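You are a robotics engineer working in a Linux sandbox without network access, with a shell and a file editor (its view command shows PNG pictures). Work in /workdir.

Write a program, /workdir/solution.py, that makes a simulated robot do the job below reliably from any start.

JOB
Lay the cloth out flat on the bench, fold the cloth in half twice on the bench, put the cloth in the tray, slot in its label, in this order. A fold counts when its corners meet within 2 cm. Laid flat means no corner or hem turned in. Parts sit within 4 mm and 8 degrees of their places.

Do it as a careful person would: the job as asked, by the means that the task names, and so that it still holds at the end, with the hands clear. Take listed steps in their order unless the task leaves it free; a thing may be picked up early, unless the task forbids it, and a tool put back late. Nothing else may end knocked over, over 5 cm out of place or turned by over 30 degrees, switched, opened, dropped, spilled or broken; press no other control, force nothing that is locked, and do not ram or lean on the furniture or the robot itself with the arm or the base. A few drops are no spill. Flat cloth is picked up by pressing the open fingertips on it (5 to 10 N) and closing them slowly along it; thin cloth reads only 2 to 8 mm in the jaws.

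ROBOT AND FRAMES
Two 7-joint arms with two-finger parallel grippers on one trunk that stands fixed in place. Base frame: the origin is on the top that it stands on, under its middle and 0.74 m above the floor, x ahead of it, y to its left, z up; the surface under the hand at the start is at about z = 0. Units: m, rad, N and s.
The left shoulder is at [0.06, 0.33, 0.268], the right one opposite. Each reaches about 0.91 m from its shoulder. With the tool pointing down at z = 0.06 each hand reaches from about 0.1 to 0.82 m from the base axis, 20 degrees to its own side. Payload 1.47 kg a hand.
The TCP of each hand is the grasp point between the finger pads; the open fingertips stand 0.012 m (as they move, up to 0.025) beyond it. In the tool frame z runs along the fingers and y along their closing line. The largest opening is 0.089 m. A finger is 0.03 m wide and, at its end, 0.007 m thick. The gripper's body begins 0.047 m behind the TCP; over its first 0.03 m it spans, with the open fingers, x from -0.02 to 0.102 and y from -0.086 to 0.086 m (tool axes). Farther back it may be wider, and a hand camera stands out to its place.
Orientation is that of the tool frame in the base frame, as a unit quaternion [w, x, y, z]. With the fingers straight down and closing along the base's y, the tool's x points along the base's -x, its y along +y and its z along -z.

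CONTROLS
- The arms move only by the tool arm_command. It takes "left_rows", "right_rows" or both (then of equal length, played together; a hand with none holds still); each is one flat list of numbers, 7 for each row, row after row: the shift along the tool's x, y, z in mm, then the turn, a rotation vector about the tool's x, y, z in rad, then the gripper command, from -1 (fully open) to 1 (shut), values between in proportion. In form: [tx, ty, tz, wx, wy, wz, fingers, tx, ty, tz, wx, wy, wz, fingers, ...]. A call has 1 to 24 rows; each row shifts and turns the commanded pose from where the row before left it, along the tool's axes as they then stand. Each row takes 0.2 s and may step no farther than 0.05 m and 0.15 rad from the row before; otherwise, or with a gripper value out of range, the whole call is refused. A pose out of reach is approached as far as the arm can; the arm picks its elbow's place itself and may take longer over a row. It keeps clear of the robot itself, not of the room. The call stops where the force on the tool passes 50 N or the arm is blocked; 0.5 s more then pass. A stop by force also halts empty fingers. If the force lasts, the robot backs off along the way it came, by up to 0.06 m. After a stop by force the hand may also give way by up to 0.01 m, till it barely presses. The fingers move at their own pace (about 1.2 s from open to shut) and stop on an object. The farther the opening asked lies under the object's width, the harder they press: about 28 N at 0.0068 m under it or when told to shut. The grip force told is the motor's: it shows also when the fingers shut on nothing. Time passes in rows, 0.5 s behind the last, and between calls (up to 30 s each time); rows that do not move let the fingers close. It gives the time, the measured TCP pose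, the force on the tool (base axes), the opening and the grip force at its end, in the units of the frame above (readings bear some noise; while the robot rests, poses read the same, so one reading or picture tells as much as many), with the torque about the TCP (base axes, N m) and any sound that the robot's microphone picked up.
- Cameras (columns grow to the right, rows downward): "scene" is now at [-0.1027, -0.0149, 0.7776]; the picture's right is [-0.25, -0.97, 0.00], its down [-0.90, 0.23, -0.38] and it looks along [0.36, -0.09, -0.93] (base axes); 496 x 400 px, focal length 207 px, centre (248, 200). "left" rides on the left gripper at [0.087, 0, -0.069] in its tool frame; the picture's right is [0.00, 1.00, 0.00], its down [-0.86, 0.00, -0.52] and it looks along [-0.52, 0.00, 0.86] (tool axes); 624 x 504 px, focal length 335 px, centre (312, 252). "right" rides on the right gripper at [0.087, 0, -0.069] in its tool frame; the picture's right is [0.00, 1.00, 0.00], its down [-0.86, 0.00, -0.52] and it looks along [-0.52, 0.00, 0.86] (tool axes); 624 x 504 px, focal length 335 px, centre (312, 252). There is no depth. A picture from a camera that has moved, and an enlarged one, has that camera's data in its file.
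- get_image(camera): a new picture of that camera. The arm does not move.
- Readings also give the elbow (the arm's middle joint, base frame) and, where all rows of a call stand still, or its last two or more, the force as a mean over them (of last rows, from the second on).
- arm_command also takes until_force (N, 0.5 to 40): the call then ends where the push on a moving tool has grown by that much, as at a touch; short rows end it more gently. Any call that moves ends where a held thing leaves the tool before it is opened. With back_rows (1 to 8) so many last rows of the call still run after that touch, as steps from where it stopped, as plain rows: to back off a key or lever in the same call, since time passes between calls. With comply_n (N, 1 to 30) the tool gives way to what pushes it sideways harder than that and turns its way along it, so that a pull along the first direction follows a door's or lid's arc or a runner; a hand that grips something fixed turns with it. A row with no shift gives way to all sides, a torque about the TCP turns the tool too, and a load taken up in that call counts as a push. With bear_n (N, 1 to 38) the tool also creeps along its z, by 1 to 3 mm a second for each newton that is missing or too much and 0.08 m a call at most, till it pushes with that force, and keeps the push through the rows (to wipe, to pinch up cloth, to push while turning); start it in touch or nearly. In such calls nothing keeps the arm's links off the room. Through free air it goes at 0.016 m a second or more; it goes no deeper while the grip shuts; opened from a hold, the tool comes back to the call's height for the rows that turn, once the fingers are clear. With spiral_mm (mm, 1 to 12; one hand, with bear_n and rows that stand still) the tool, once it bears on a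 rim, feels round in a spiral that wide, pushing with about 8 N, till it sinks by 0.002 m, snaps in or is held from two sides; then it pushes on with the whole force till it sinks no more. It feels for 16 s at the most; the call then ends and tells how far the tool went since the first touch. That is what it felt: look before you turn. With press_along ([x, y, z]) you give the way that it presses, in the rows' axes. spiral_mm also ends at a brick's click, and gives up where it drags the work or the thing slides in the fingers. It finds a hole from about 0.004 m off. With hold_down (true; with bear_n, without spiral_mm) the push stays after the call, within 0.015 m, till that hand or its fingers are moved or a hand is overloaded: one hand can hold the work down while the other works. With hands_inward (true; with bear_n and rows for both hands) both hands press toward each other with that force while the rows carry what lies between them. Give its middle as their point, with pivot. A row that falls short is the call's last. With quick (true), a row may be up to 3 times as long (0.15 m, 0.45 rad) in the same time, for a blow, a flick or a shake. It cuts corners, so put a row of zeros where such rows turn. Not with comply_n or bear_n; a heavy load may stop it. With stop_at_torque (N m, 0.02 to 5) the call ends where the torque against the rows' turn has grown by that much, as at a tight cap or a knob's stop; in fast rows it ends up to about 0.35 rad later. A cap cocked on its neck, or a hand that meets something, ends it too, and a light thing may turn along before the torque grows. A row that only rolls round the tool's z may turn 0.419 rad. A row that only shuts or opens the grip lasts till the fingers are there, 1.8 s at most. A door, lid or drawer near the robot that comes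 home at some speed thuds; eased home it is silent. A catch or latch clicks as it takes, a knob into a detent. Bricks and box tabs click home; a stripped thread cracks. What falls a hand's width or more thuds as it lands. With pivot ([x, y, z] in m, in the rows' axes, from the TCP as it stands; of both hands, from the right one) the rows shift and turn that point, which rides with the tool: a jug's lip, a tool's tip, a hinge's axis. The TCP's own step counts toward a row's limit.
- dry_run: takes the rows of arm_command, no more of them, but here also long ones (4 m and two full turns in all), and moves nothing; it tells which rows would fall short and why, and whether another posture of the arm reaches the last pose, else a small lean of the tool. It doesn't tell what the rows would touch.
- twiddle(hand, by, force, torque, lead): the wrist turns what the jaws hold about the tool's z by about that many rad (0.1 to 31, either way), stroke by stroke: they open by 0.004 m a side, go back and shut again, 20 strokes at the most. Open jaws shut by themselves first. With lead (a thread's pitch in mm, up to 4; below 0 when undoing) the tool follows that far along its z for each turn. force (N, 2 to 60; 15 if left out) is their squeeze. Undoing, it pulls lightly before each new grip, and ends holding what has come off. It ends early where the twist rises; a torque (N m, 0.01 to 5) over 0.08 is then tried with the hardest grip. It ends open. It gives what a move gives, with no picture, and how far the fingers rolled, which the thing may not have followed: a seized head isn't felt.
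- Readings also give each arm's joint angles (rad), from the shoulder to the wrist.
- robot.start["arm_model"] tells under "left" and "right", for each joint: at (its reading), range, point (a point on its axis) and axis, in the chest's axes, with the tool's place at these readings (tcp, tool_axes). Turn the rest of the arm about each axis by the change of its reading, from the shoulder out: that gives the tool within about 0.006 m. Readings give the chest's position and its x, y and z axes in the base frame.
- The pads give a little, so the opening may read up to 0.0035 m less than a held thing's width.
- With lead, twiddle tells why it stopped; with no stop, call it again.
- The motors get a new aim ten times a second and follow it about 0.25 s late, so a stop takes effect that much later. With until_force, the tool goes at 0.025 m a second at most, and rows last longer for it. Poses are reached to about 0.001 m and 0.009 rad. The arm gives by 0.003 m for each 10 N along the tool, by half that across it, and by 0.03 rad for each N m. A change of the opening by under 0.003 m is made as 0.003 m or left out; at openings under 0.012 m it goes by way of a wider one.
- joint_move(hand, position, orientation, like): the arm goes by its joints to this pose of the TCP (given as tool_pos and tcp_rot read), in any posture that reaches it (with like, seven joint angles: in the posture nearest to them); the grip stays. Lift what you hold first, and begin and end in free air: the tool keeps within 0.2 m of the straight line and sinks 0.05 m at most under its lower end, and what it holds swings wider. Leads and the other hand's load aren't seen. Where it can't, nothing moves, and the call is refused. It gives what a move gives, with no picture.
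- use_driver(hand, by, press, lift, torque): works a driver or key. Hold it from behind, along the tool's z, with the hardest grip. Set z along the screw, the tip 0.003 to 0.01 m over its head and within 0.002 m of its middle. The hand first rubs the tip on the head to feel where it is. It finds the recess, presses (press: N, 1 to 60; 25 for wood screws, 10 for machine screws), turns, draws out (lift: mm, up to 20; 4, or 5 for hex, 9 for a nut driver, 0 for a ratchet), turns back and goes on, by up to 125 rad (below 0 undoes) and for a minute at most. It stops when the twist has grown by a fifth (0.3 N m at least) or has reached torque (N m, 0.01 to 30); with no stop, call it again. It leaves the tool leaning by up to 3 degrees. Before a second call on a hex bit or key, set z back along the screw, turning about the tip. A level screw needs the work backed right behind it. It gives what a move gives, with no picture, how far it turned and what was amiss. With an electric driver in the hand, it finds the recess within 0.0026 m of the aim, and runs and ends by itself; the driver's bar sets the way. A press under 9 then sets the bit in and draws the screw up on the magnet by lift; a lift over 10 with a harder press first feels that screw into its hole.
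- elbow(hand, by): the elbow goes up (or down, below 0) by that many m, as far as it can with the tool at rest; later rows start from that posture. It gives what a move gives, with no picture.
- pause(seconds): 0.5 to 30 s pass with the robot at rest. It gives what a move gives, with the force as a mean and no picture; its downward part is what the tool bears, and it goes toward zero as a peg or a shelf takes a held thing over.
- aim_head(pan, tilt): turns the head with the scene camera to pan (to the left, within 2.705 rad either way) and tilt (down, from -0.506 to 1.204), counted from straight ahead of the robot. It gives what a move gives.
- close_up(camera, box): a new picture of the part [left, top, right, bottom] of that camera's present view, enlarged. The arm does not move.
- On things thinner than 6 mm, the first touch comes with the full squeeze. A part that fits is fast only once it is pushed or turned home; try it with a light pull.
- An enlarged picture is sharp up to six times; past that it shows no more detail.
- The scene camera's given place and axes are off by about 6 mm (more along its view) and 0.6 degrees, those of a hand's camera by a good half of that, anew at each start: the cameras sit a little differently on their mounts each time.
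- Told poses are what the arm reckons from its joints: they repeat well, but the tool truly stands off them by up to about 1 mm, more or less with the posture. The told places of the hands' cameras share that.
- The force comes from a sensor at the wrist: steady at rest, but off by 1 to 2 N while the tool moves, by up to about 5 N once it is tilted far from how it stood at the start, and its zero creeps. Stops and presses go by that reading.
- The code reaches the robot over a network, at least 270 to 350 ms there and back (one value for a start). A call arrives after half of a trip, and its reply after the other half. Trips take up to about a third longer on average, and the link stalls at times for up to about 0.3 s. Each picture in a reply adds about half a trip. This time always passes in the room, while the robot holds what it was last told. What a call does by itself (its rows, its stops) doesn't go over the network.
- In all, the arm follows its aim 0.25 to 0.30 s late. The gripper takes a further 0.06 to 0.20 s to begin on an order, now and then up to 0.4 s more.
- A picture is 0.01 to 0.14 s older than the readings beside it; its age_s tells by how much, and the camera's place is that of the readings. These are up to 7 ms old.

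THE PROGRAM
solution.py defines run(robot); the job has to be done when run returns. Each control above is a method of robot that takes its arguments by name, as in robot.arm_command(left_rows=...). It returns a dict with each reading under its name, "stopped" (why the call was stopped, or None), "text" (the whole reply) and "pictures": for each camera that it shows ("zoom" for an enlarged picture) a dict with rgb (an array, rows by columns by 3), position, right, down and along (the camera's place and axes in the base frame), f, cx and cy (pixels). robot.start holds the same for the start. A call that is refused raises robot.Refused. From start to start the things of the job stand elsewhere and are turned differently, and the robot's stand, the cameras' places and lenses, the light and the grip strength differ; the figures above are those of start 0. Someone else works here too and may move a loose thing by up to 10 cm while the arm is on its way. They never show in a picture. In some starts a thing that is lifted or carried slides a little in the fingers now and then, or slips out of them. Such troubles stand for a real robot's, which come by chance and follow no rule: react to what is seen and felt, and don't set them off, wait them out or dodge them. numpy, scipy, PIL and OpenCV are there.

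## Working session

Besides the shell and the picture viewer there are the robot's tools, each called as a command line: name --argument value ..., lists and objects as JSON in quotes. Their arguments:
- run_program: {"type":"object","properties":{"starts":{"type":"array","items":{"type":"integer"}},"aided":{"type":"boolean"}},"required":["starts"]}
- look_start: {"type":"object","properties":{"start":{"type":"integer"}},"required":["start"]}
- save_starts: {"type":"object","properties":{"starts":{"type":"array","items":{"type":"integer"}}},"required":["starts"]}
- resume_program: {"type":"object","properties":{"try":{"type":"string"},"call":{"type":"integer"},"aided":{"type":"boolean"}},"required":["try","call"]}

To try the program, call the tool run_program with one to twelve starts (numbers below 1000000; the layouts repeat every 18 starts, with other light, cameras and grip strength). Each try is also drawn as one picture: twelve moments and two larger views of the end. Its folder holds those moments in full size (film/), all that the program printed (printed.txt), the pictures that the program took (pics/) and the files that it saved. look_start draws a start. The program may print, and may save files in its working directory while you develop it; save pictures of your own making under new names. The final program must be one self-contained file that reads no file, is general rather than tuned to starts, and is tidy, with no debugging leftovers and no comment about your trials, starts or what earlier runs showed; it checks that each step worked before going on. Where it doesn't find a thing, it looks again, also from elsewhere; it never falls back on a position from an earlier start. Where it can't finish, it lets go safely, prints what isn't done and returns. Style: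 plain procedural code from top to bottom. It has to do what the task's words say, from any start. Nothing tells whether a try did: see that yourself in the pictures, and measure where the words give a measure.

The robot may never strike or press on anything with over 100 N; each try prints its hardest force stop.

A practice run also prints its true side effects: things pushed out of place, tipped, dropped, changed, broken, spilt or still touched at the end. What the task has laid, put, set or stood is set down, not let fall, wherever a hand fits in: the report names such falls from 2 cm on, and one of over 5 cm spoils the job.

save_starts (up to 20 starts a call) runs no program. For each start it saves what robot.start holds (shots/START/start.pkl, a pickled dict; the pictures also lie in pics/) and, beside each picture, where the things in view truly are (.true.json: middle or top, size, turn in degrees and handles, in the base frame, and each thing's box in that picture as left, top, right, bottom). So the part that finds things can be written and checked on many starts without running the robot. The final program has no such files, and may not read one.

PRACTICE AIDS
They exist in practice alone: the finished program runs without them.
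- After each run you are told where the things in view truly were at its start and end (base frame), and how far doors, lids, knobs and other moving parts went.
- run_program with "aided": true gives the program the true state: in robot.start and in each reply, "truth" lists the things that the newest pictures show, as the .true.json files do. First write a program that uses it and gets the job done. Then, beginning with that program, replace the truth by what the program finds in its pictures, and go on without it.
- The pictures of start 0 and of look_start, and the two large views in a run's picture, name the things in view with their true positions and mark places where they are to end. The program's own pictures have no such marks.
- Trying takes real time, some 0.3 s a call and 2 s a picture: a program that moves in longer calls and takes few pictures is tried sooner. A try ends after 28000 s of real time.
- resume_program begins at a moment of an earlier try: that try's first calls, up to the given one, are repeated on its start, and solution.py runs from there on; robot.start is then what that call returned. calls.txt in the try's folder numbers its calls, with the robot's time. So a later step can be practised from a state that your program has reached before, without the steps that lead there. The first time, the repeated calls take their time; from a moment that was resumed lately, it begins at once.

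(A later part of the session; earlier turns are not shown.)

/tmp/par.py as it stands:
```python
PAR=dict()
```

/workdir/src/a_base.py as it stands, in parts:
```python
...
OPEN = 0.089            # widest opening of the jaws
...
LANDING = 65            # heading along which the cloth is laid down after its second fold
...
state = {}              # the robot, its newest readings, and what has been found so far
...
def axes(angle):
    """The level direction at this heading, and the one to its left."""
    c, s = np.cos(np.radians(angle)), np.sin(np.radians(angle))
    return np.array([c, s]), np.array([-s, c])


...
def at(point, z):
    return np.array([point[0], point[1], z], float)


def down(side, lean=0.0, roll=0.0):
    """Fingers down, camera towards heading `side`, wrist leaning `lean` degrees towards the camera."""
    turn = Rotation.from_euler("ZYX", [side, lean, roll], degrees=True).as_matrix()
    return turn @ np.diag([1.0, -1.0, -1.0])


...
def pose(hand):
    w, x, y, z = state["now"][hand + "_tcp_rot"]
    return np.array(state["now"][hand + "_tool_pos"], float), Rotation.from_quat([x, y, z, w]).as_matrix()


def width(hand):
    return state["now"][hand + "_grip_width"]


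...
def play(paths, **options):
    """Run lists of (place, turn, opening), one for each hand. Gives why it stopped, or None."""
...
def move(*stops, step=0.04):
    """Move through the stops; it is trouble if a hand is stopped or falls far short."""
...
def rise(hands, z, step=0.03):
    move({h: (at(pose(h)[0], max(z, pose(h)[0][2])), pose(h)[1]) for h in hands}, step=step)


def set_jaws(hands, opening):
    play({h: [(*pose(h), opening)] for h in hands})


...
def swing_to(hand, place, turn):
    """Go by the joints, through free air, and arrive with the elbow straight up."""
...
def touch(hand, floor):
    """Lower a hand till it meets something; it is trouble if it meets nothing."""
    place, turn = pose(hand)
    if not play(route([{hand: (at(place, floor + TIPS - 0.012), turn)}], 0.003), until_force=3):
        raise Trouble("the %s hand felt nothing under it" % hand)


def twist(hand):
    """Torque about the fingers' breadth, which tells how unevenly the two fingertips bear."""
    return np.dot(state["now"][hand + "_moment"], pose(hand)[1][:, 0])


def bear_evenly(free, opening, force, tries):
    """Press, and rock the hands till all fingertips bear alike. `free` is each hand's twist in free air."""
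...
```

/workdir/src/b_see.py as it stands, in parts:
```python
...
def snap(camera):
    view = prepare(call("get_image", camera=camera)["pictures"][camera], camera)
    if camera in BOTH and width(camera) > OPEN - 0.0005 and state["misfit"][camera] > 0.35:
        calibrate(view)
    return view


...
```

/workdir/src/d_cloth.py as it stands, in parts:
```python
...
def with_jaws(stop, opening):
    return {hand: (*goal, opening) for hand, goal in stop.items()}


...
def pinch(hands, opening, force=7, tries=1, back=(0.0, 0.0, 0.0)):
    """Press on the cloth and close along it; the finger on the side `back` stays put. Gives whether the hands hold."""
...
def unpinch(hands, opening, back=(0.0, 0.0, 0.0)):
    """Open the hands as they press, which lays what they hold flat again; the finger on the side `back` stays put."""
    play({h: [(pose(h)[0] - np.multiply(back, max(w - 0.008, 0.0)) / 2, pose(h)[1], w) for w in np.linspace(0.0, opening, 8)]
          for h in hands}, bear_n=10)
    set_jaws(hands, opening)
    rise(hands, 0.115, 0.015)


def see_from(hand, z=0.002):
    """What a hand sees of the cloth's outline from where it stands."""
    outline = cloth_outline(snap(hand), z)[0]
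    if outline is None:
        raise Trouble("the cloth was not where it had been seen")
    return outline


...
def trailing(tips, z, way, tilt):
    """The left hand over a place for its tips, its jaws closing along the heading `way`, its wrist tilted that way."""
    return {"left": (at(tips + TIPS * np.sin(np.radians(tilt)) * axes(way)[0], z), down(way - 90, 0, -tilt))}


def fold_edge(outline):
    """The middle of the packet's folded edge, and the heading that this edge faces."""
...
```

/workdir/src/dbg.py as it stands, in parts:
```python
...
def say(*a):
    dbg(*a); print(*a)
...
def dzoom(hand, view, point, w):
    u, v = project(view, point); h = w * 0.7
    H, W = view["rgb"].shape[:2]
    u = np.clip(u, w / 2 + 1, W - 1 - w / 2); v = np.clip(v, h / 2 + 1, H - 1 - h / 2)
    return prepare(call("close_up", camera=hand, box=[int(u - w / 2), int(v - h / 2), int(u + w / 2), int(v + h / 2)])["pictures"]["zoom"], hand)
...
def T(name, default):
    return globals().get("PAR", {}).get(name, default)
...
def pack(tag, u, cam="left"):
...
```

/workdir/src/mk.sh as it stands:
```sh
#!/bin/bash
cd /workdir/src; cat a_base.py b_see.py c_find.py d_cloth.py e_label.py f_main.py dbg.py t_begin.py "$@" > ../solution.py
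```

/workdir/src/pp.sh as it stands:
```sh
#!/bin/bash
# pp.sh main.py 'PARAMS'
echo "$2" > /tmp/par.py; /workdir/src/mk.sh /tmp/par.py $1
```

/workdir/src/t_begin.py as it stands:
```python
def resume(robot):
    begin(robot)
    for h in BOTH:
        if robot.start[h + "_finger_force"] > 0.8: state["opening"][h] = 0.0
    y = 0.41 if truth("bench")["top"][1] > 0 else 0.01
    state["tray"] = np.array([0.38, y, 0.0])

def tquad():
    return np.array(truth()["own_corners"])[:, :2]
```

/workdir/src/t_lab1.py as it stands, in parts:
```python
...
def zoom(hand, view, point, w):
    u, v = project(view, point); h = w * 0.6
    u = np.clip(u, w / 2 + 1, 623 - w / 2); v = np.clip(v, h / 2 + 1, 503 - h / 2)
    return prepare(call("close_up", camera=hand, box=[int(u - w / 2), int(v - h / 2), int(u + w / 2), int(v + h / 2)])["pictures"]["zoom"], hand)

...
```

View /tmp/m.png

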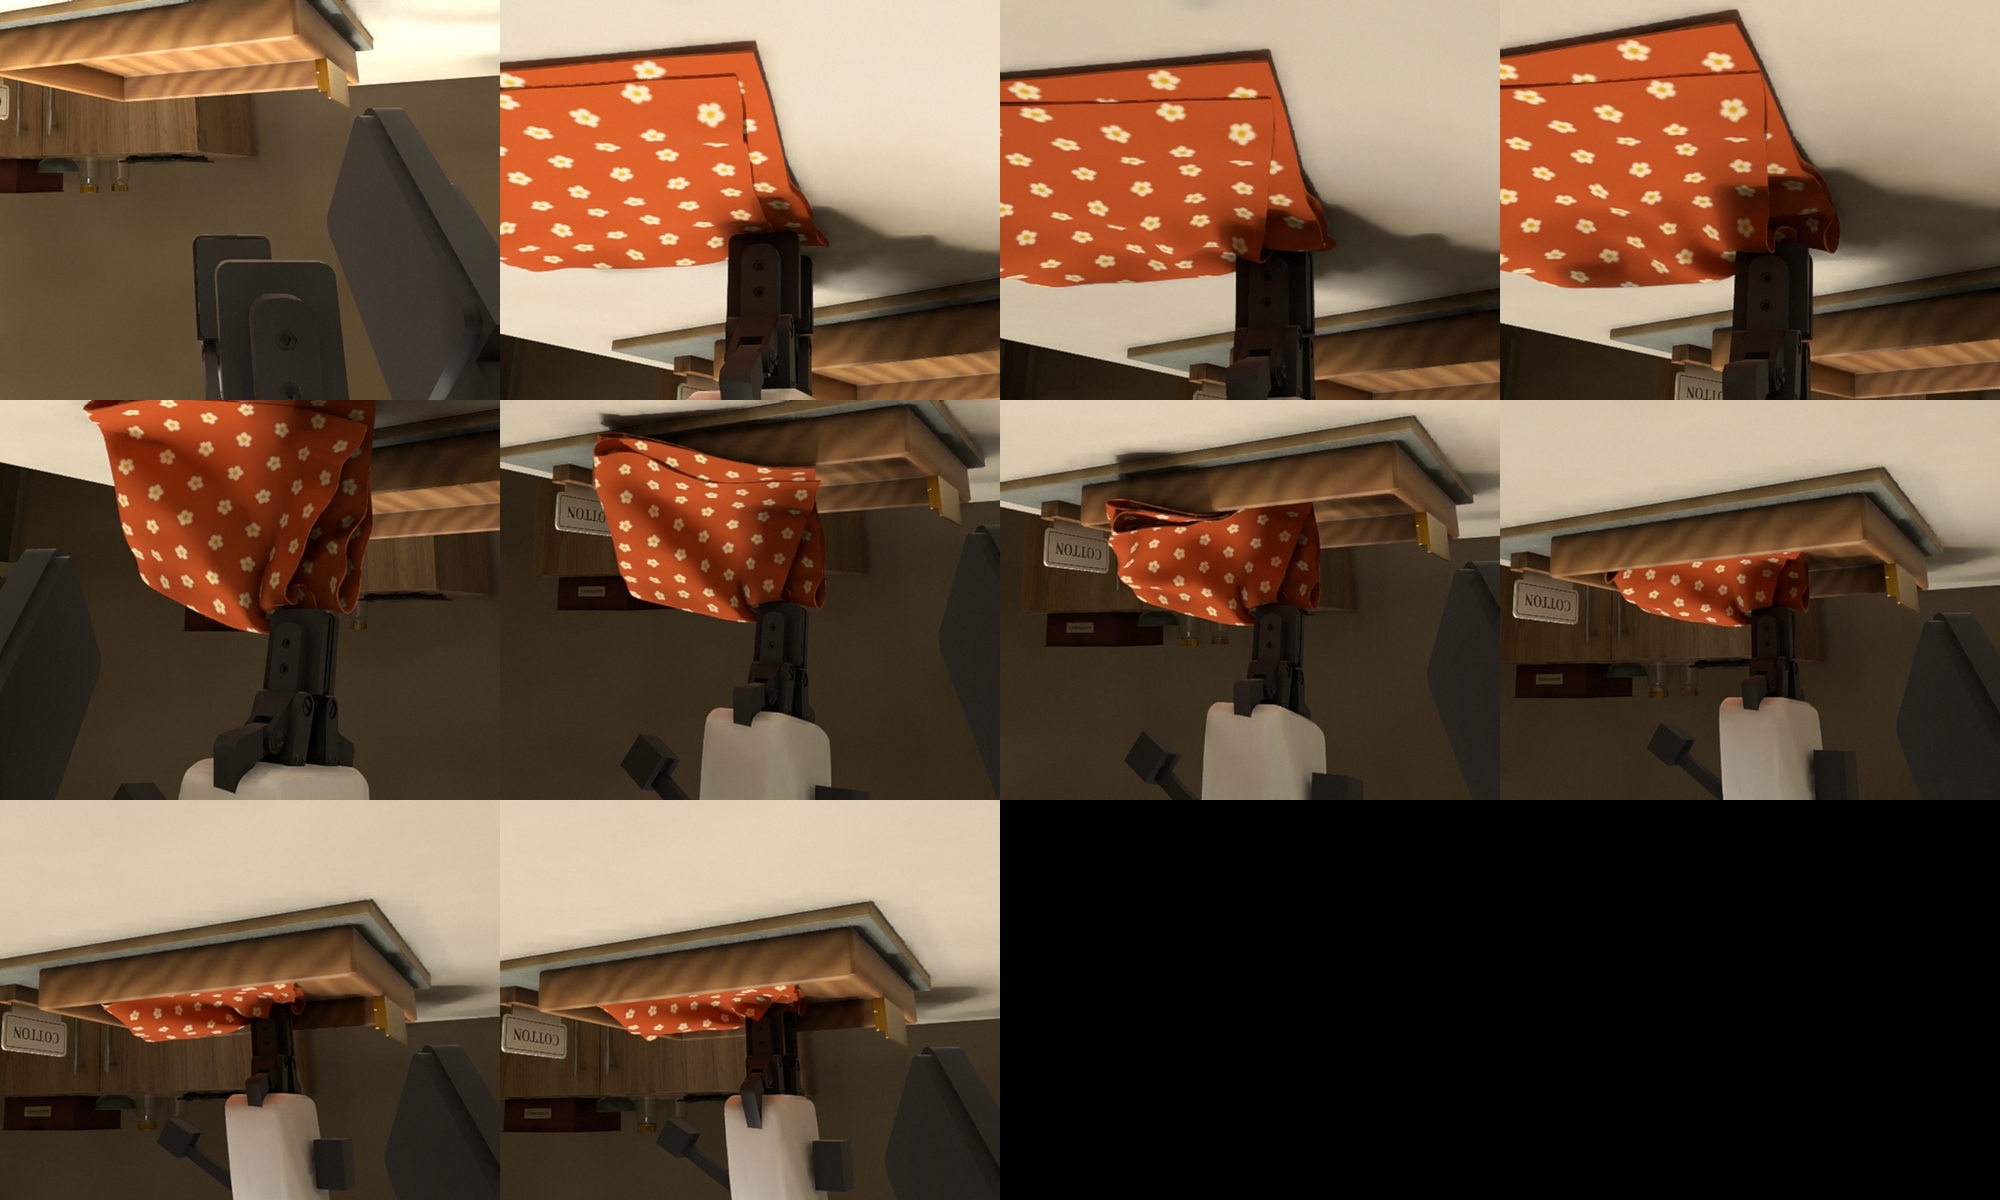

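```bash
cd /workdir/src; cat > t_s.py <<'E'
def side(tag, u):
    if tag in T("PICS", ()):
        v = snap("right"); p = pose("left")[0]
        dzoom("right", v, p - at(0.02 * u, 0.03), 200)
        pack(tag, u, "right")
def run(robot):
    resume(robot); print(PAR)
    if T("PICS", ()): swing_to("right", np.array([0.20, -0.26, 0.10]), down(-165, 42))
    v = snap("left"); C = tquad().mean(0)
    seen = C + 0.145 * axes(LANDING)[0] - 0.065 * axes(LANDING)[1]
    move(with_jaws(trailing(seen - 0.045 * axes(LANDING)[0], 0.15, LANDING, 0), OPEN))
    edge, ahead = fold_edge(see_from("left", 0.006)); u, v = axes(ahead)
    W, F = T("W", 0.03), T("F", 12)
    tips = edge + (W / 2 - T("D", 0.016)) * u + T("LAT", 0.0) * v
    move(*[with_jaws(trailing(tips, z, ahead, T("TILT", 3.5)), W) for z in (0.07, 0.05)], step=0.02)
    free = {"left": twist("left")}; touch("left", 0.0); bear_evenly(free, W, F, T("EVEN", 3))
    side("pressed", u)
    steps = list(np.linspace(W, 0.012, 2 + int(W / T("RATE", 0.015)))) + [0.0] * 3
    play({"left": [(pose("left")[0] + T("BACK", 1.0) * at(-u, 0) * (W - max(w, 0.008)) / 2, pose("left")[1], w) for w in steps]}, bear_n=F)
    say("scoop %.1f" % (1000 * width("left")))
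    side("closed", u)
    facing = 90
    move(trailing(pose("left")[0][:2] - 0.009 * u, 0.05, ahead, 0), step=0.012); side("up", u); u, v = axes(90)
    move(*[trailing(state["tray"][:2] + forth * u + T("LAT", 0.0) * v, z, facing, tilt) for forth, z, tilt in ((-0.17, 0.135, -10), (-0.03, 0.145, -15), (-0.015, 0.12, -15), (0.04, 0.08, -5), (0.067, 0.05, 0))], step=0.012)
    set_jaws(["left"], 0.026)
    rise(["left"], 0.12, 0.012)
    pack("in tray", u)
E
./pp.sh t_s.py 'PAR=dict(D=0.03,W=0.044,TILT=2.5,PICS=("pressed","closed","up"))'
```

```text
(no output)
```

resume_program --try "195_start78" --call 72 --aided true

```text
start 78: the program crashed; ended at 167 s after 1 calls; force stops 0; side effects: none; picture: runs/197_start78/film.png
truly, at the start (base frame, m): cloth middle [0.229, -0.733, 0.006], its own corners [[0.345, -0.859, 0.003], [0.385, -0.655, 0.005], [0.096, -0.626, 0.001], [0.083, -0.764, 0.001]], 60% lying open; bench top [0.225, -0.22, 0.0], turned 90.0 degrees; tray top [0.38, 0.01, 0.014], turned 90.0 degrees; label card middle [0.55, -0.03, 0.035], turned 90.0 degrees; tray middle [0.38, 0.01, 0.037], turned 90.0 degrees; fabric project board middle [0.42, 0.01, 0.012], turned 90.0 degrees
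truly, at the end (base frame, m): cloth middle [0.377, -0.307, 0.004], its own corners [[0.284, -0.338, 0.001], [0.29, -0.339, 0.004], [0.28, -0.344, 0.003], [0.285, -0.343, 0.001]], 27% lying open; bench top [0.225, -0.22, 0.0], turned 90.0 degrees; tray top [0.38, 0.01, 0.014], turned 90.0 degrees; label card middle [0.55, -0.03, 0.035], turned 90.0 degrees; tray middle [0.38, 0.01, 0.037], turned 90.0 degrees; fabric project board middle [0.42, 0.01, 0.012], turned 90.0 degrees
{'D': 0.03, 'W': 0.044, 'TILT': 2.5, 'PICS': ('pressed', 'closed', 'up')}
Traceback (most recent call last):
  File "solution.py", line 1275, in run
    if T("PICS", ()): swing_to("right", np.array([0.20, -0.26, 0.10]), down(-165, 42))
                      ~~~~~~~~^^^^^^^^^^^^^^^^^^^^^^^^^^^^^^^^^^^^^^^^^^^^^^^^^^^^^^^^
  File "solution.py", line 187, in swing_to
    reply = call("joint_move", hand=hand, position=np.asarray(place, float).tolist(), orientation=[w, x, y, z],
  File "solution.py", line 1179, in call
    reply = _call(control, **args)
  File "solution.py", line 77, in call
    reply = getattr(state["robot"], control)(**args)
Refused: it found no way there; nothing moved
```

```bash
cd /workdir/src; ./pp.sh t_s.py 'PAR=dict(D=0.016,W=0.03,BACK=1.3,PICS=("pressed","closed","up"))'
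```

```text
(no output)
```

resume_program --try "195_start78" --call 72 --aided true

```text
start 78: the program crashed; ended at 167 s after 1 calls; force stops 0; side effects: none; picture: runs/198_start78/film.png
truly, at the start (base frame, m): cloth middle [0.229, -0.733, 0.006], its own corners [[0.345, -0.859, 0.003], [0.385, -0.655, 0.005], [0.096, -0.626, 0.001], [0.083, -0.764, 0.001]], 60% lying open; bench top [0.225, -0.22, 0.0], turned 90.0 degrees; tray top [0.38, 0.01, 0.014], turned 90.0 degrees; label card middle [0.55, -0.03, 0.035], turned 90.0 degrees; tray middle [0.38, 0.01, 0.037], turned 90.0 degrees; fabric project board middle [0.42, 0.01, 0.012], turned 90.0 degrees
truly, at the end (base frame, m): cloth middle [0.377, -0.307, 0.004], its own corners [[0.284, -0.338, 0.001], [0.29, -0.339, 0.004], [0.28, -0.344, 0.003], [0.285, -0.343, 0.001]], 27% lying open; bench top [0.225, -0.22, 0.0], turned 90.0 degrees; tray top [0.38, 0.01, 0.014], turned 90.0 degrees; label card middle [0.55, -0.03, 0.035], turned 90.0 degrees; tray middle [0.38, 0.01, 0.037], turned 90.0 degrees; fabric project board middle [0.42, 0.01, 0.012], turned 90.0 degrees
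{'D': 0.016, 'W': 0.03, 'BACK': 1.3, 'PICS': ('pressed', 'closed', 'up')}
Traceback (most recent call last):
  File "solution.py", line 1275, in run
    if T("PICS", ()): swing_to("right", np.array([0.20, -0.26, 0.10]), down(-165, 42))
                      ~~~~~~~~^^^^^^^^^^^^^^^^^^^^^^^^^^^^^^^^^^^^^^^^^^^^^^^^^^^^^^^^
  File "solution.py", line 187, in swing_to
    reply = call("joint_move", hand=hand, position=np.asarray(place, float).tolist(), orientation=[w, x, y, z],
  File "solution.py", line 1179, in call
    reply = _call(control, **args)
  File "solution.py", line 77, in call
    reply = getattr(state["robot"], control)(**args)
Refused: it found no way there; nothing moved
```

```bash
cd /workdir; cat > dev/zm.py <<'E'
from PIL import Image
import glob,sys
n=int(sys.argv[1]); k=int(sys.argv[2]) if len(sys.argv)>2 else 3
D=sorted(glob.glob('/workdir/runs/*'))[-n:]
W=Image.new('RGB',(k*560,n*440))
for r,d in enumerate(D):
    for c,f in enumerate(sorted(glob.glob(d+'/pics/*zoom.png'))[-k:]):
        W.paste(Image.open(f).convert('RGB').rotate(180).resize((560,440),Image.LANCZOS),(560*c,440*r))
W.save('/tmp/m.png')
E
python3 dev/zm.py 2
```

```text
(no output)
```

View /tmp/m.png

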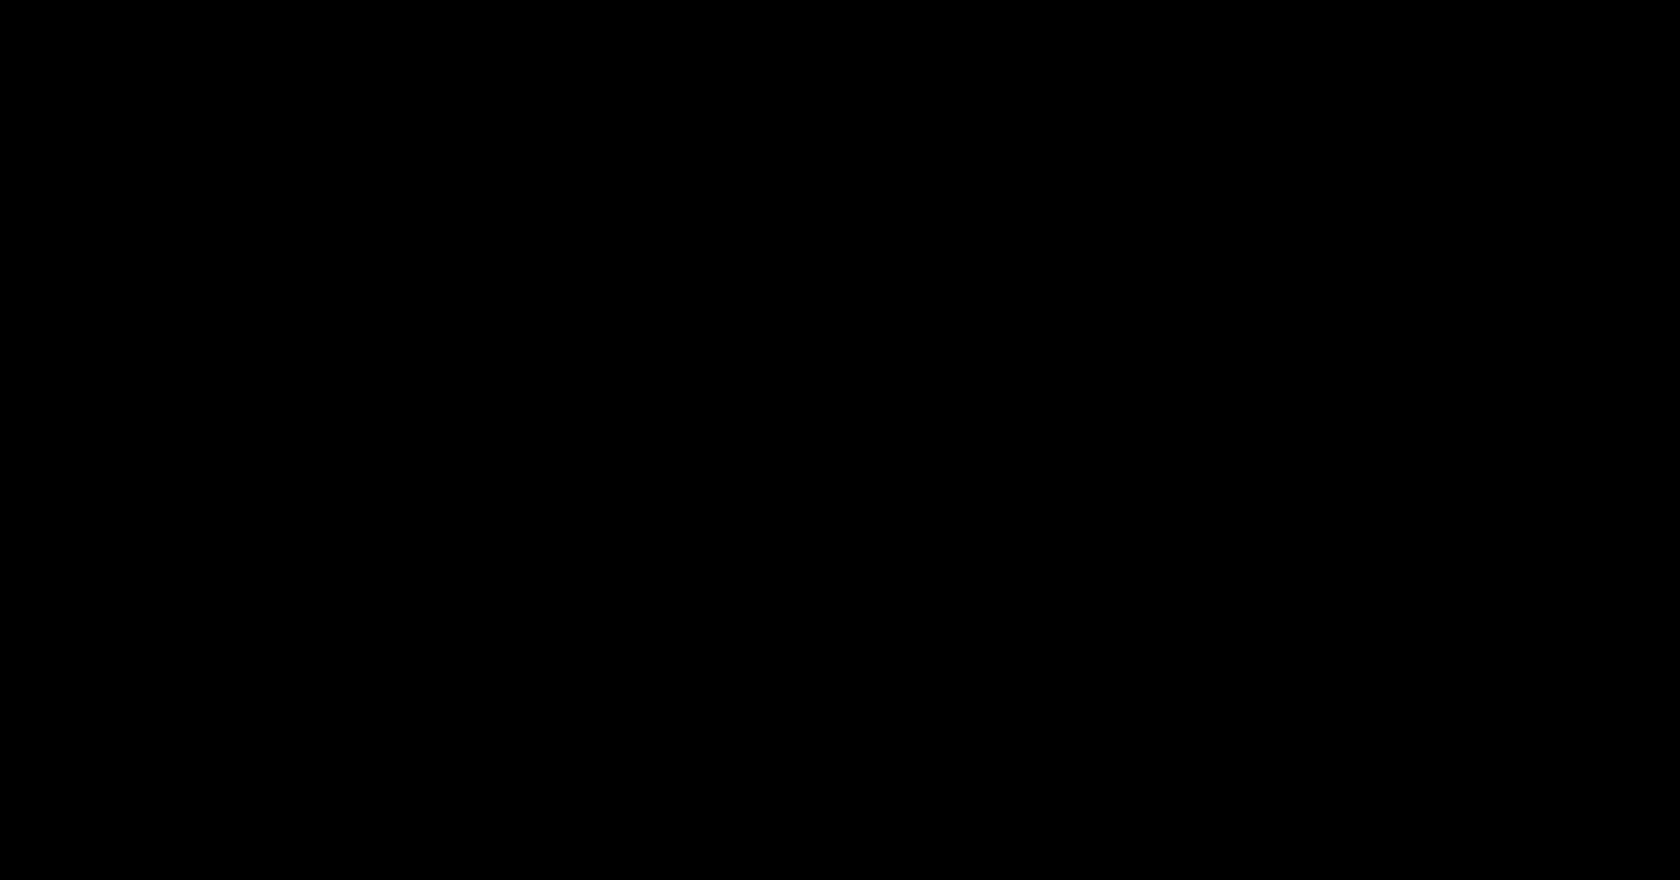

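```bash
cd /workdir/src; python3 - <<'E'
s=open('t_s.py').read()
s=s.replace('''    if T("PICS", ()): swing_to("right", np.array([0.20, -0.26, 0.10]), down(-165, 42))
''','''    for p, a in (([0.27, -0.27, 0.10], -150), ([0.27, -0.31, 0.11], -140), ([0.25, -0.36, 0.12], -120)) if T("PICS", ()) else ():
        try: swing_to("right", np.array(p), down(a, 42)); break
        except robot.Refused: print("refused", a)
''')
s=s.replace("([0.27, -0.27, 0.10], -150), ([0.27, -0.31, 0.11], -140), ","([0.25, -0.30, 0.11], -140), ")
open('t_s.py','w').write(s)
E
./pp.sh t_s.py 'PAR=dict(D=0.03,W=0.044,TILT=2.5,PICS=("pressed","closed","up"))'
```

```text
(no output)
```

resume_program --try "195_start78" --call 72 --aided true

```text
start 78: the program ran to its end; ended at 206 s after 23 calls; force stops 0; side effects: none; picture: runs/199_start78/film.png
truly, at the start (base frame, m): cloth middle [0.229, -0.733, 0.006], its own corners [[0.345, -0.859, 0.003], [0.385, -0.655, 0.005], [0.096, -0.626, 0.001], [0.083, -0.764, 0.001]], 60% lying open; bench top [0.225, -0.22, 0.0], turned 90.0 degrees; tray top [0.38, 0.01, 0.014], turned 90.0 degrees; label card middle [0.55, -0.03, 0.035], turned 90.0 degrees; tray middle [0.38, 0.01, 0.037], turned 90.0 degrees; fabric project board middle [0.42, 0.01, 0.012], turned 90.0 degrees
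truly, at the end (base frame, m): cloth middle [0.384, 0.022, 0.018], its own corners [[0.313, -0.054, 0.015], [0.315, -0.029, 0.018], [0.314, -0.056, 0.019], [0.316, -0.053, 0.016]], 26% lying open; bench top [0.225, -0.22, 0.0], turned 90.0 degrees; tray top [0.38, 0.01, 0.014], turned 90.0 degrees; label card middle [0.55, -0.03, 0.035], turned 90.0 degrees; tray middle [0.38, 0.01, 0.037], turned 90.0 degrees; fabric project board middle [0.42, 0.01, 0.012], turned 90.0 degrees
{'D': 0.03, 'W': 0.044, 'TILT': 2.5, 'PICS': ('pressed', 'closed', 'up')}
refused -140
pressed  al [3, 4, -5, -2] lat [2, -3, 3, -1] | outer 1 inner -3 gap 6 rot 0 m 9 MAX 10 top 22
scoop 2.8
closed   al [1, 10, -7, -3] lat [2, -4, 3, -1] | outer 9 inner -4 gap 11 rot 1 m 9 MAX 18 top 26
up       al [-1, 16, -9, -5] lat [1, 0, 1, -3] | outer 17 inner -4 gap 14 rot -1 m 5 MAX 25 top 33
in tray  al [-6, 19, -8, -5] lat [2, 0, 0, -2] | outer 25 inner -3 gap 13 rot -0 m 4 MAX 27 top 38
```

```bash
cd /workdir/src; ./pp.sh t_s.py 'PAR=dict(D=0.016,W=0.03,BACK=1.3,PICS=("pressed","closed","up"))'
```

```text
(no output)
```

resume_program --try "195_start78" --call 72 --aided true

```text
start 78: the program crashed; ended at 191 s after 16 calls; force stops 0; side effects: none; picture: runs/200_start78/film.png
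truly, at the start (base frame, m): cloth middle [0.229, -0.733, 0.006], its own corners [[0.345, -0.859, 0.003], [0.385, -0.655, 0.005], [0.096, -0.626, 0.001], [0.083, -0.764, 0.001]], 60% lying open; bench top [0.225, -0.22, 0.0], turned 90.0 degrees; tray top [0.38, 0.01, 0.014], turned 90.0 degrees; label card middle [0.55, -0.03, 0.035], turned 90.0 degrees; tray middle [0.38, 0.01, 0.037], turned 90.0 degrees; fabric project board middle [0.42, 0.01, 0.012], turned 90.0 degrees
truly, at the end (base frame, m): cloth middle [0.374, -0.313, 0.003], its own corners [[0.28, -0.343, 0.001], [0.286, -0.341, 0.004], [0.276, -0.35, 0.004], [0.281, -0.349, 0.001]], 27% lying open; bench top [0.225, -0.22, 0.0], turned 90.0 degrees; tray top [0.38, 0.01, 0.014], turned 90.0 degrees; label card middle [0.55, -0.03, 0.035], turned 90.0 degrees; tray middle [0.38, 0.01, 0.037], turned 90.0 degrees; fabric project board middle [0.42, 0.01, 0.012], turned 90.0 degrees
{'D': 0.016, 'W': 0.03, 'BACK': 1.3, 'PICS': ('pressed', 'closed', 'up')}
refused -140
pressed  al [2, 4, -5, -2] lat [2, -4, 3, -1] | outer 2 inner -3 gap 6 rot 1 m 10 MAX 11 top 22
scoop 1.6
closed   al [2, 6, -5, -2] lat [2, -3, 3, -1] | outer 4 inner -3 gap 8 rot 0 m 9 MAX 13 top 22
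Traceback (most recent call last):
  File "solution.py", line 1292, in run
    move(trailing(pose("left")[0][:2] - 0.009 * u, 0.05, ahead, 0), step=0.012); side("up", u); u, v = axes(90)
    ~~~~^^^^^^^^^^^^^^^^^^^^^^^^^^^^^^^^^^^^^^^^^^^^^^^^^^^^^^^^^^^^^^^^^^^^^^^
  File "solution.py", line 144, in move
    raise Trouble("the %s hand did not get there (%s)" % (hand, stopped or "out of reach"))
<run_path>.Trouble: the left hand did not get there (stopped in row 3 (left hand): the held thing left the tool; the commanded pose is now the measured one)
```

```bash
cd /workdir; python3 dev/zm.py 2
```

```text
(no output)
```

View /tmp/m.png

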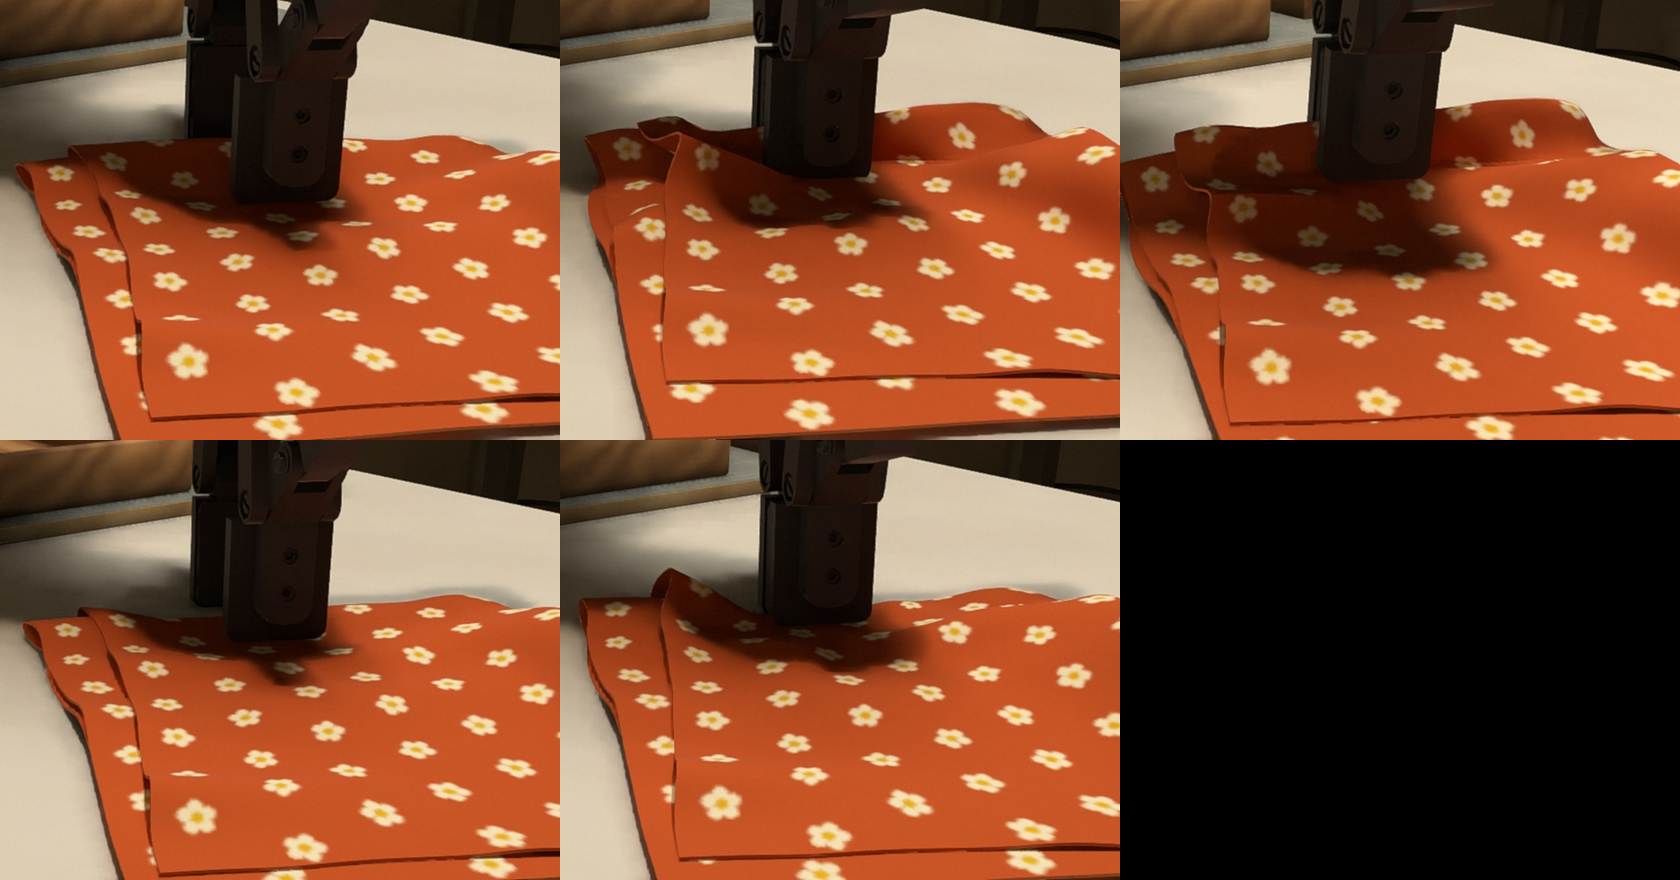

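```bash
cd /workdir/src; ls -t t_*.py | head -40 | tr '\n' ' '; cat > t_s2.py <<'E'
def side(tag, u):
    if tag in T("PICS", ()):
        v = snap("right"); p = pose("left")[0]
        dzoom("right", v, p - at(0.0 * u, 0.03), 260)
        pack(tag, u, "right")
def run(robot):
    resume(robot); print(PAR)
    if T("PICS", ()): swing_to("right", np.array([0.25, -0.36, 0.12]), down(-120, 42))
    v = snap("left"); C = tquad().mean(0)
    seen = C + 0.145 * axes(LANDING)[0] - 0.065 * axes(LANDING)[1]
    move(with_jaws(trailing(seen - 0.045 * axes(LANDING)[0], 0.15, LANDING, 0), OPEN))
    edge, ahead = fold_edge(see_from("left", 0.006)); u, v = axes(ahead)
    W, F, D = T("W", 0.064), T("F", 12), T("D", 0.012)
    tips = edge - (W / 2 + D) * u + T("LAT", 0.0) * v
    move(*[with_jaws(trailing(tips, z, ahead, 0), W) for z in (0.07, 0.05)], step=0.02)
    pinch(["left"], W, F, 3, T("BACK", 1.0) * at(-u, 0))
    say("scoop %.1f" % (1000 * width("left")))
    side("closed", u)
    move(trailing(pose("left")[0][:2], 0.06, ahead, 0), step=0.012); side("up", u); u, v = axes(90)
    end = 0.073 - D - W / 2 - T("BACK", 1.0) * (W / 2 - 0.004)
    move(*[trailing(state["tray"][:2] + forth * u + T("LAT", 0.0) * v, z, 90, 0) for forth, z in ((-0.2, 0.125), (end - 0.05, 0.125), (end - 0.04, 0.09), (end, 0.055))], step=0.012)
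    side("down", u)
    touch("left", 0.014)
    unpinch(["left"], W + T("MORE", 0.004), T("BACK", 1.0) * at(-u, 0))
    pack("in tray", u)
E
./pp.sh t_s2.py 'PAR=dict(PICS=("closed","up","down"))'
```

```text
t_s.py t_r.py t_none.py t_drop.py t_pick.py t_land.py t_cyc.py t_begin.py t_x.py t_f.py t_cloth.py t_e1.py t_lab0.py t_lab.py t_h.py t_g.py t_c7.py t_q.py t_c6.py t_c5.py t_c4.py t_c3.py t_c2.py t_c.py t_u.py t_all.py t_l.py t_d.py t_w.py t_p.py t_j.py t_two.py t_t.py t_lab2.py t_lab1.py t_flat.py 
```

resume_program --try "195_start78" --call 72 --aided true

```text
start 78: the program ran to its end; ended at 207 s after 22 calls; force stops 0; side effects: none; picture: runs/201_start78/film.png
truly, at the start (base frame, m): cloth middle [0.229, -0.733, 0.006], its own corners [[0.345, -0.859, 0.003], [0.385, -0.655, 0.005], [0.096, -0.626, 0.001], [0.083, -0.764, 0.001]], 60% lying open; bench top [0.225, -0.22, 0.0], turned 90.0 degrees; tray top [0.38, 0.01, 0.014], turned 90.0 degrees; label card middle [0.55, -0.03, 0.035], turned 90.0 degrees; tray middle [0.38, 0.01, 0.037], turned 90.0 degrees; fabric project board middle [0.42, 0.01, 0.012], turned 90.0 degrees
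truly, at the end (base frame, m): cloth middle [0.382, 0.01, 0.018], its own corners [[0.304, -0.052, 0.015], [0.315, -0.049, 0.018], [0.312, -0.066, 0.017], [0.311, -0.061, 0.015]], 27% lying open; bench top [0.225, -0.22, 0.0], turned 90.0 degrees; tray top [0.38, 0.01, 0.014], turned 90.0 degrees; label card middle [0.55, -0.03, 0.035], turned 90.0 degrees; tray middle [0.38, 0.01, 0.037], turned 90.0 degrees; fabric project board middle [0.42, 0.01, 0.012], turned 90.0 degrees
{'PICS': ('closed', 'up', 'down')}
scoop 6.4
closed   al [3, 3, -5, -2] lat [2, -6, 4, 0] | outer 0 inner -3 gap 6 rot 2 m 12 MAX 12 top 39
up       al [3, 2, -4, -1] lat [2, -6, 4, 0] | outer -2 inner -3 gap 5 rot 2 m 13 MAX 12 top 54
down     al [10, 1, -9, -2] lat [5, -7, 2, 1] | outer -9 inner -7 gap 11 rot 6 m 13 MAX 19 top 60
in tray  al [5, 8, -9, -4] lat [7, -5, -2, -1] | outer 3 inner -5 gap 13 rot 6 m 10 MAX 17 top 38
```

```bash
cd /workdir; python3 dev/zm.py 1
```

```text
(no output)
```

View /tmp/m.png

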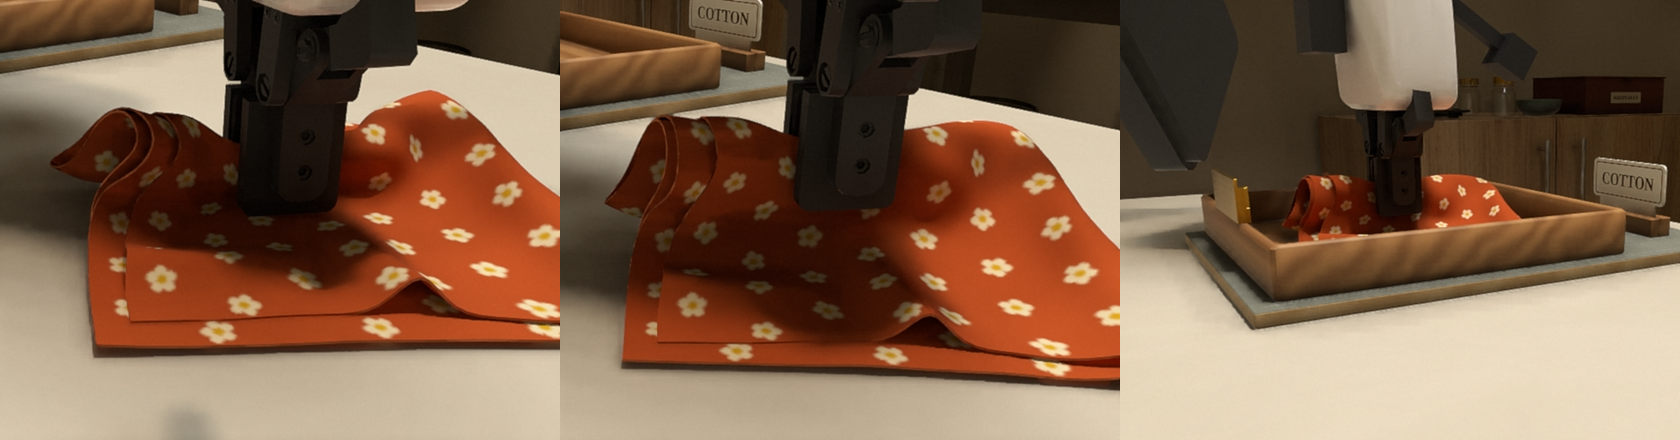

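```bash
cd /workdir/src; sed -i 's/    side("closed", u)/    side("closed", u); T("Q", 0) and pack("closed", u)/; s/    side("down", u)/    side("down", u); T("Q", 0) and pack("down", u)/; s/    touch("left", 0.014)/    touch("left", 0.014); T("Q", 0) and pack("touch", u)/' t_s2.py; ./pp.sh t_s2.py 'PAR=dict(Q=1,LAT=0.028,MORE=-0.004)'
```

```text
(no output)
```

resume_program --try "195_start78" --call 72 --aided true

```text
start 78: the program ran to its end; ended at 205 s after 20 calls; force stops 0; side effects: none; picture: runs/202_start78/film.png
truly, at the start (base frame, m): cloth middle [0.229, -0.733, 0.006], its own corners [[0.345, -0.859, 0.003], [0.385, -0.655, 0.005], [0.096, -0.626, 0.001], [0.083, -0.764, 0.001]], 60% lying open; bench top [0.225, -0.22, 0.0], turned 90.0 degrees; tray top [0.38, 0.01, 0.014], turned 90.0 degrees; label card middle [0.55, -0.03, 0.035], turned 90.0 degrees; tray middle [0.38, 0.01, 0.037], turned 90.0 degrees; fabric project board middle [0.42, 0.01, 0.012], turned 90.0 degrees
truly, at the end (base frame, m): cloth middle [0.383, -0.004, 0.02], its own corners [[0.309, -0.07, 0.015], [0.314, -0.058, 0.018], [0.312, -0.075, 0.018], [0.313, -0.073, 0.015]], 24% lying open; bench top [0.225, -0.22, 0.0], turned 90.0 degrees; tray top [0.38, 0.01, 0.014], turned 90.0 degrees; label card middle [0.55, -0.03, 0.035], turned 90.0 degrees; tray middle [0.38, 0.01, 0.037], turned 90.0 degrees; fabric project board middle [0.42, 0.01, 0.012], turned 90.0 degrees
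{'Q': 1, 'LAT': 0.028, 'MORE': -0.004}
scoop 7.2
closed   al [1, 9, -7, -4] lat [2, -3, 3, -2] | outer 7 inner -3 gap 10 rot 0 m 8 MAX 16 top 33
down     al [-2, 10, -5, -4] lat [2, -3, 1, 0] | outer 12 inner -1 gap 8 rot 2 m 6 MAX 16 top 60
touch    al [-2, 11, -6, -4] lat [3, -3, 1, 0] | outer 13 inner -2 gap 10 rot 3 m 7 MAX 18 top 53
in tray  al [-1, 11, -6, -4] lat [3, -2, 0, -1] | outer 12 inner -2 gap 10 rot 2 m 6 MAX 17 top 38
```

```bash
cd /workdir/src; ./pp.sh t_s2.py 'PAR=dict(Q=1,LAT=0.01,W=0.076,MORE=-0.004)'
```

```text
(no output)
```

resume_program --try "195_start78" --call 72 --aided true

```text
start 78: the program ran to its end; ended at 202 s after 18 calls; force stops 0; side effects: none; picture: runs/203_start78/film.png
truly, at the start (base frame, m): cloth middle [0.229, -0.733, 0.006], its own corners [[0.345, -0.859, 0.003], [0.385, -0.655, 0.005], [0.096, -0.626, 0.001], [0.083, -0.764, 0.001]], 60% lying open; bench top [0.225, -0.22, 0.0], turned 90.0 degrees; tray top [0.38, 0.01, 0.014], turned 90.0 degrees; label card middle [0.55, -0.03, 0.035], turned 90.0 degrees; tray middle [0.38, 0.01, 0.037], turned 90.0 degrees; fabric project board middle [0.42, 0.01, 0.012], turned 90.0 degrees
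truly, at the end (base frame, m): cloth middle [0.373, -0.037, 0.026], its own corners [[0.3, -0.13, 0.007], [0.315, -0.06, 0.019], [0.303, -0.067, 0.019], [0.305, -0.066, 0.016]], 22% lying open; bench top [0.225, -0.22, 0.0], turned 90.0 degrees; tray top [0.38, 0.01, 0.014], turned 90.0 degrees; label card middle [0.55, -0.03, 0.035], turned 90.0 degrees; tray middle [0.38, 0.01, 0.037], turned 90.0 degrees; fabric project board middle [0.42, 0.01, 0.012], turned 90.0 degrees
{'Q': 1, 'LAT': 0.01, 'W': 0.076, 'MORE': -0.004}
scoop 9.2
closed   al [2, 4, -4, -2] lat [2, -5, 4, -1] | outer 2 inner -2 gap 6 rot 2 m 12 MAX 13 top 37
down     al [-55, 22, 16, 16] lat [8, -10, 3, 0] | outer 77 inner 0 gap -32 rot 8 m 21 MAX 79 top 65
touch    al [-54, 22, 16, 16] lat [7, -10, 3, 1] | outer 75 inner -1 gap -32 rot 8 m 19 MAX 77 top 60
in tray  al [-49, 21, 14, 15] lat [6, -9, 3, 1] | outer 70 inner -1 gap -28 rot 7 m 17 MAX 73 top 59
```

```bash
cd /workdir; python3 - <<'E'
from PIL import Image
import glob
D=sorted(glob.glob('/workdir/runs/*'))[-3:]
W=Image.new('RGB',(3*624,504))
for r,d in enumerate(D):
    W.paste(Image.open(sorted(glob.glob(d+'/pics/*left.png'))[-1]).convert('RGB'),(624*r,0))
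W.save('/tmp/m.png')
E
```

```text
(no output)
```

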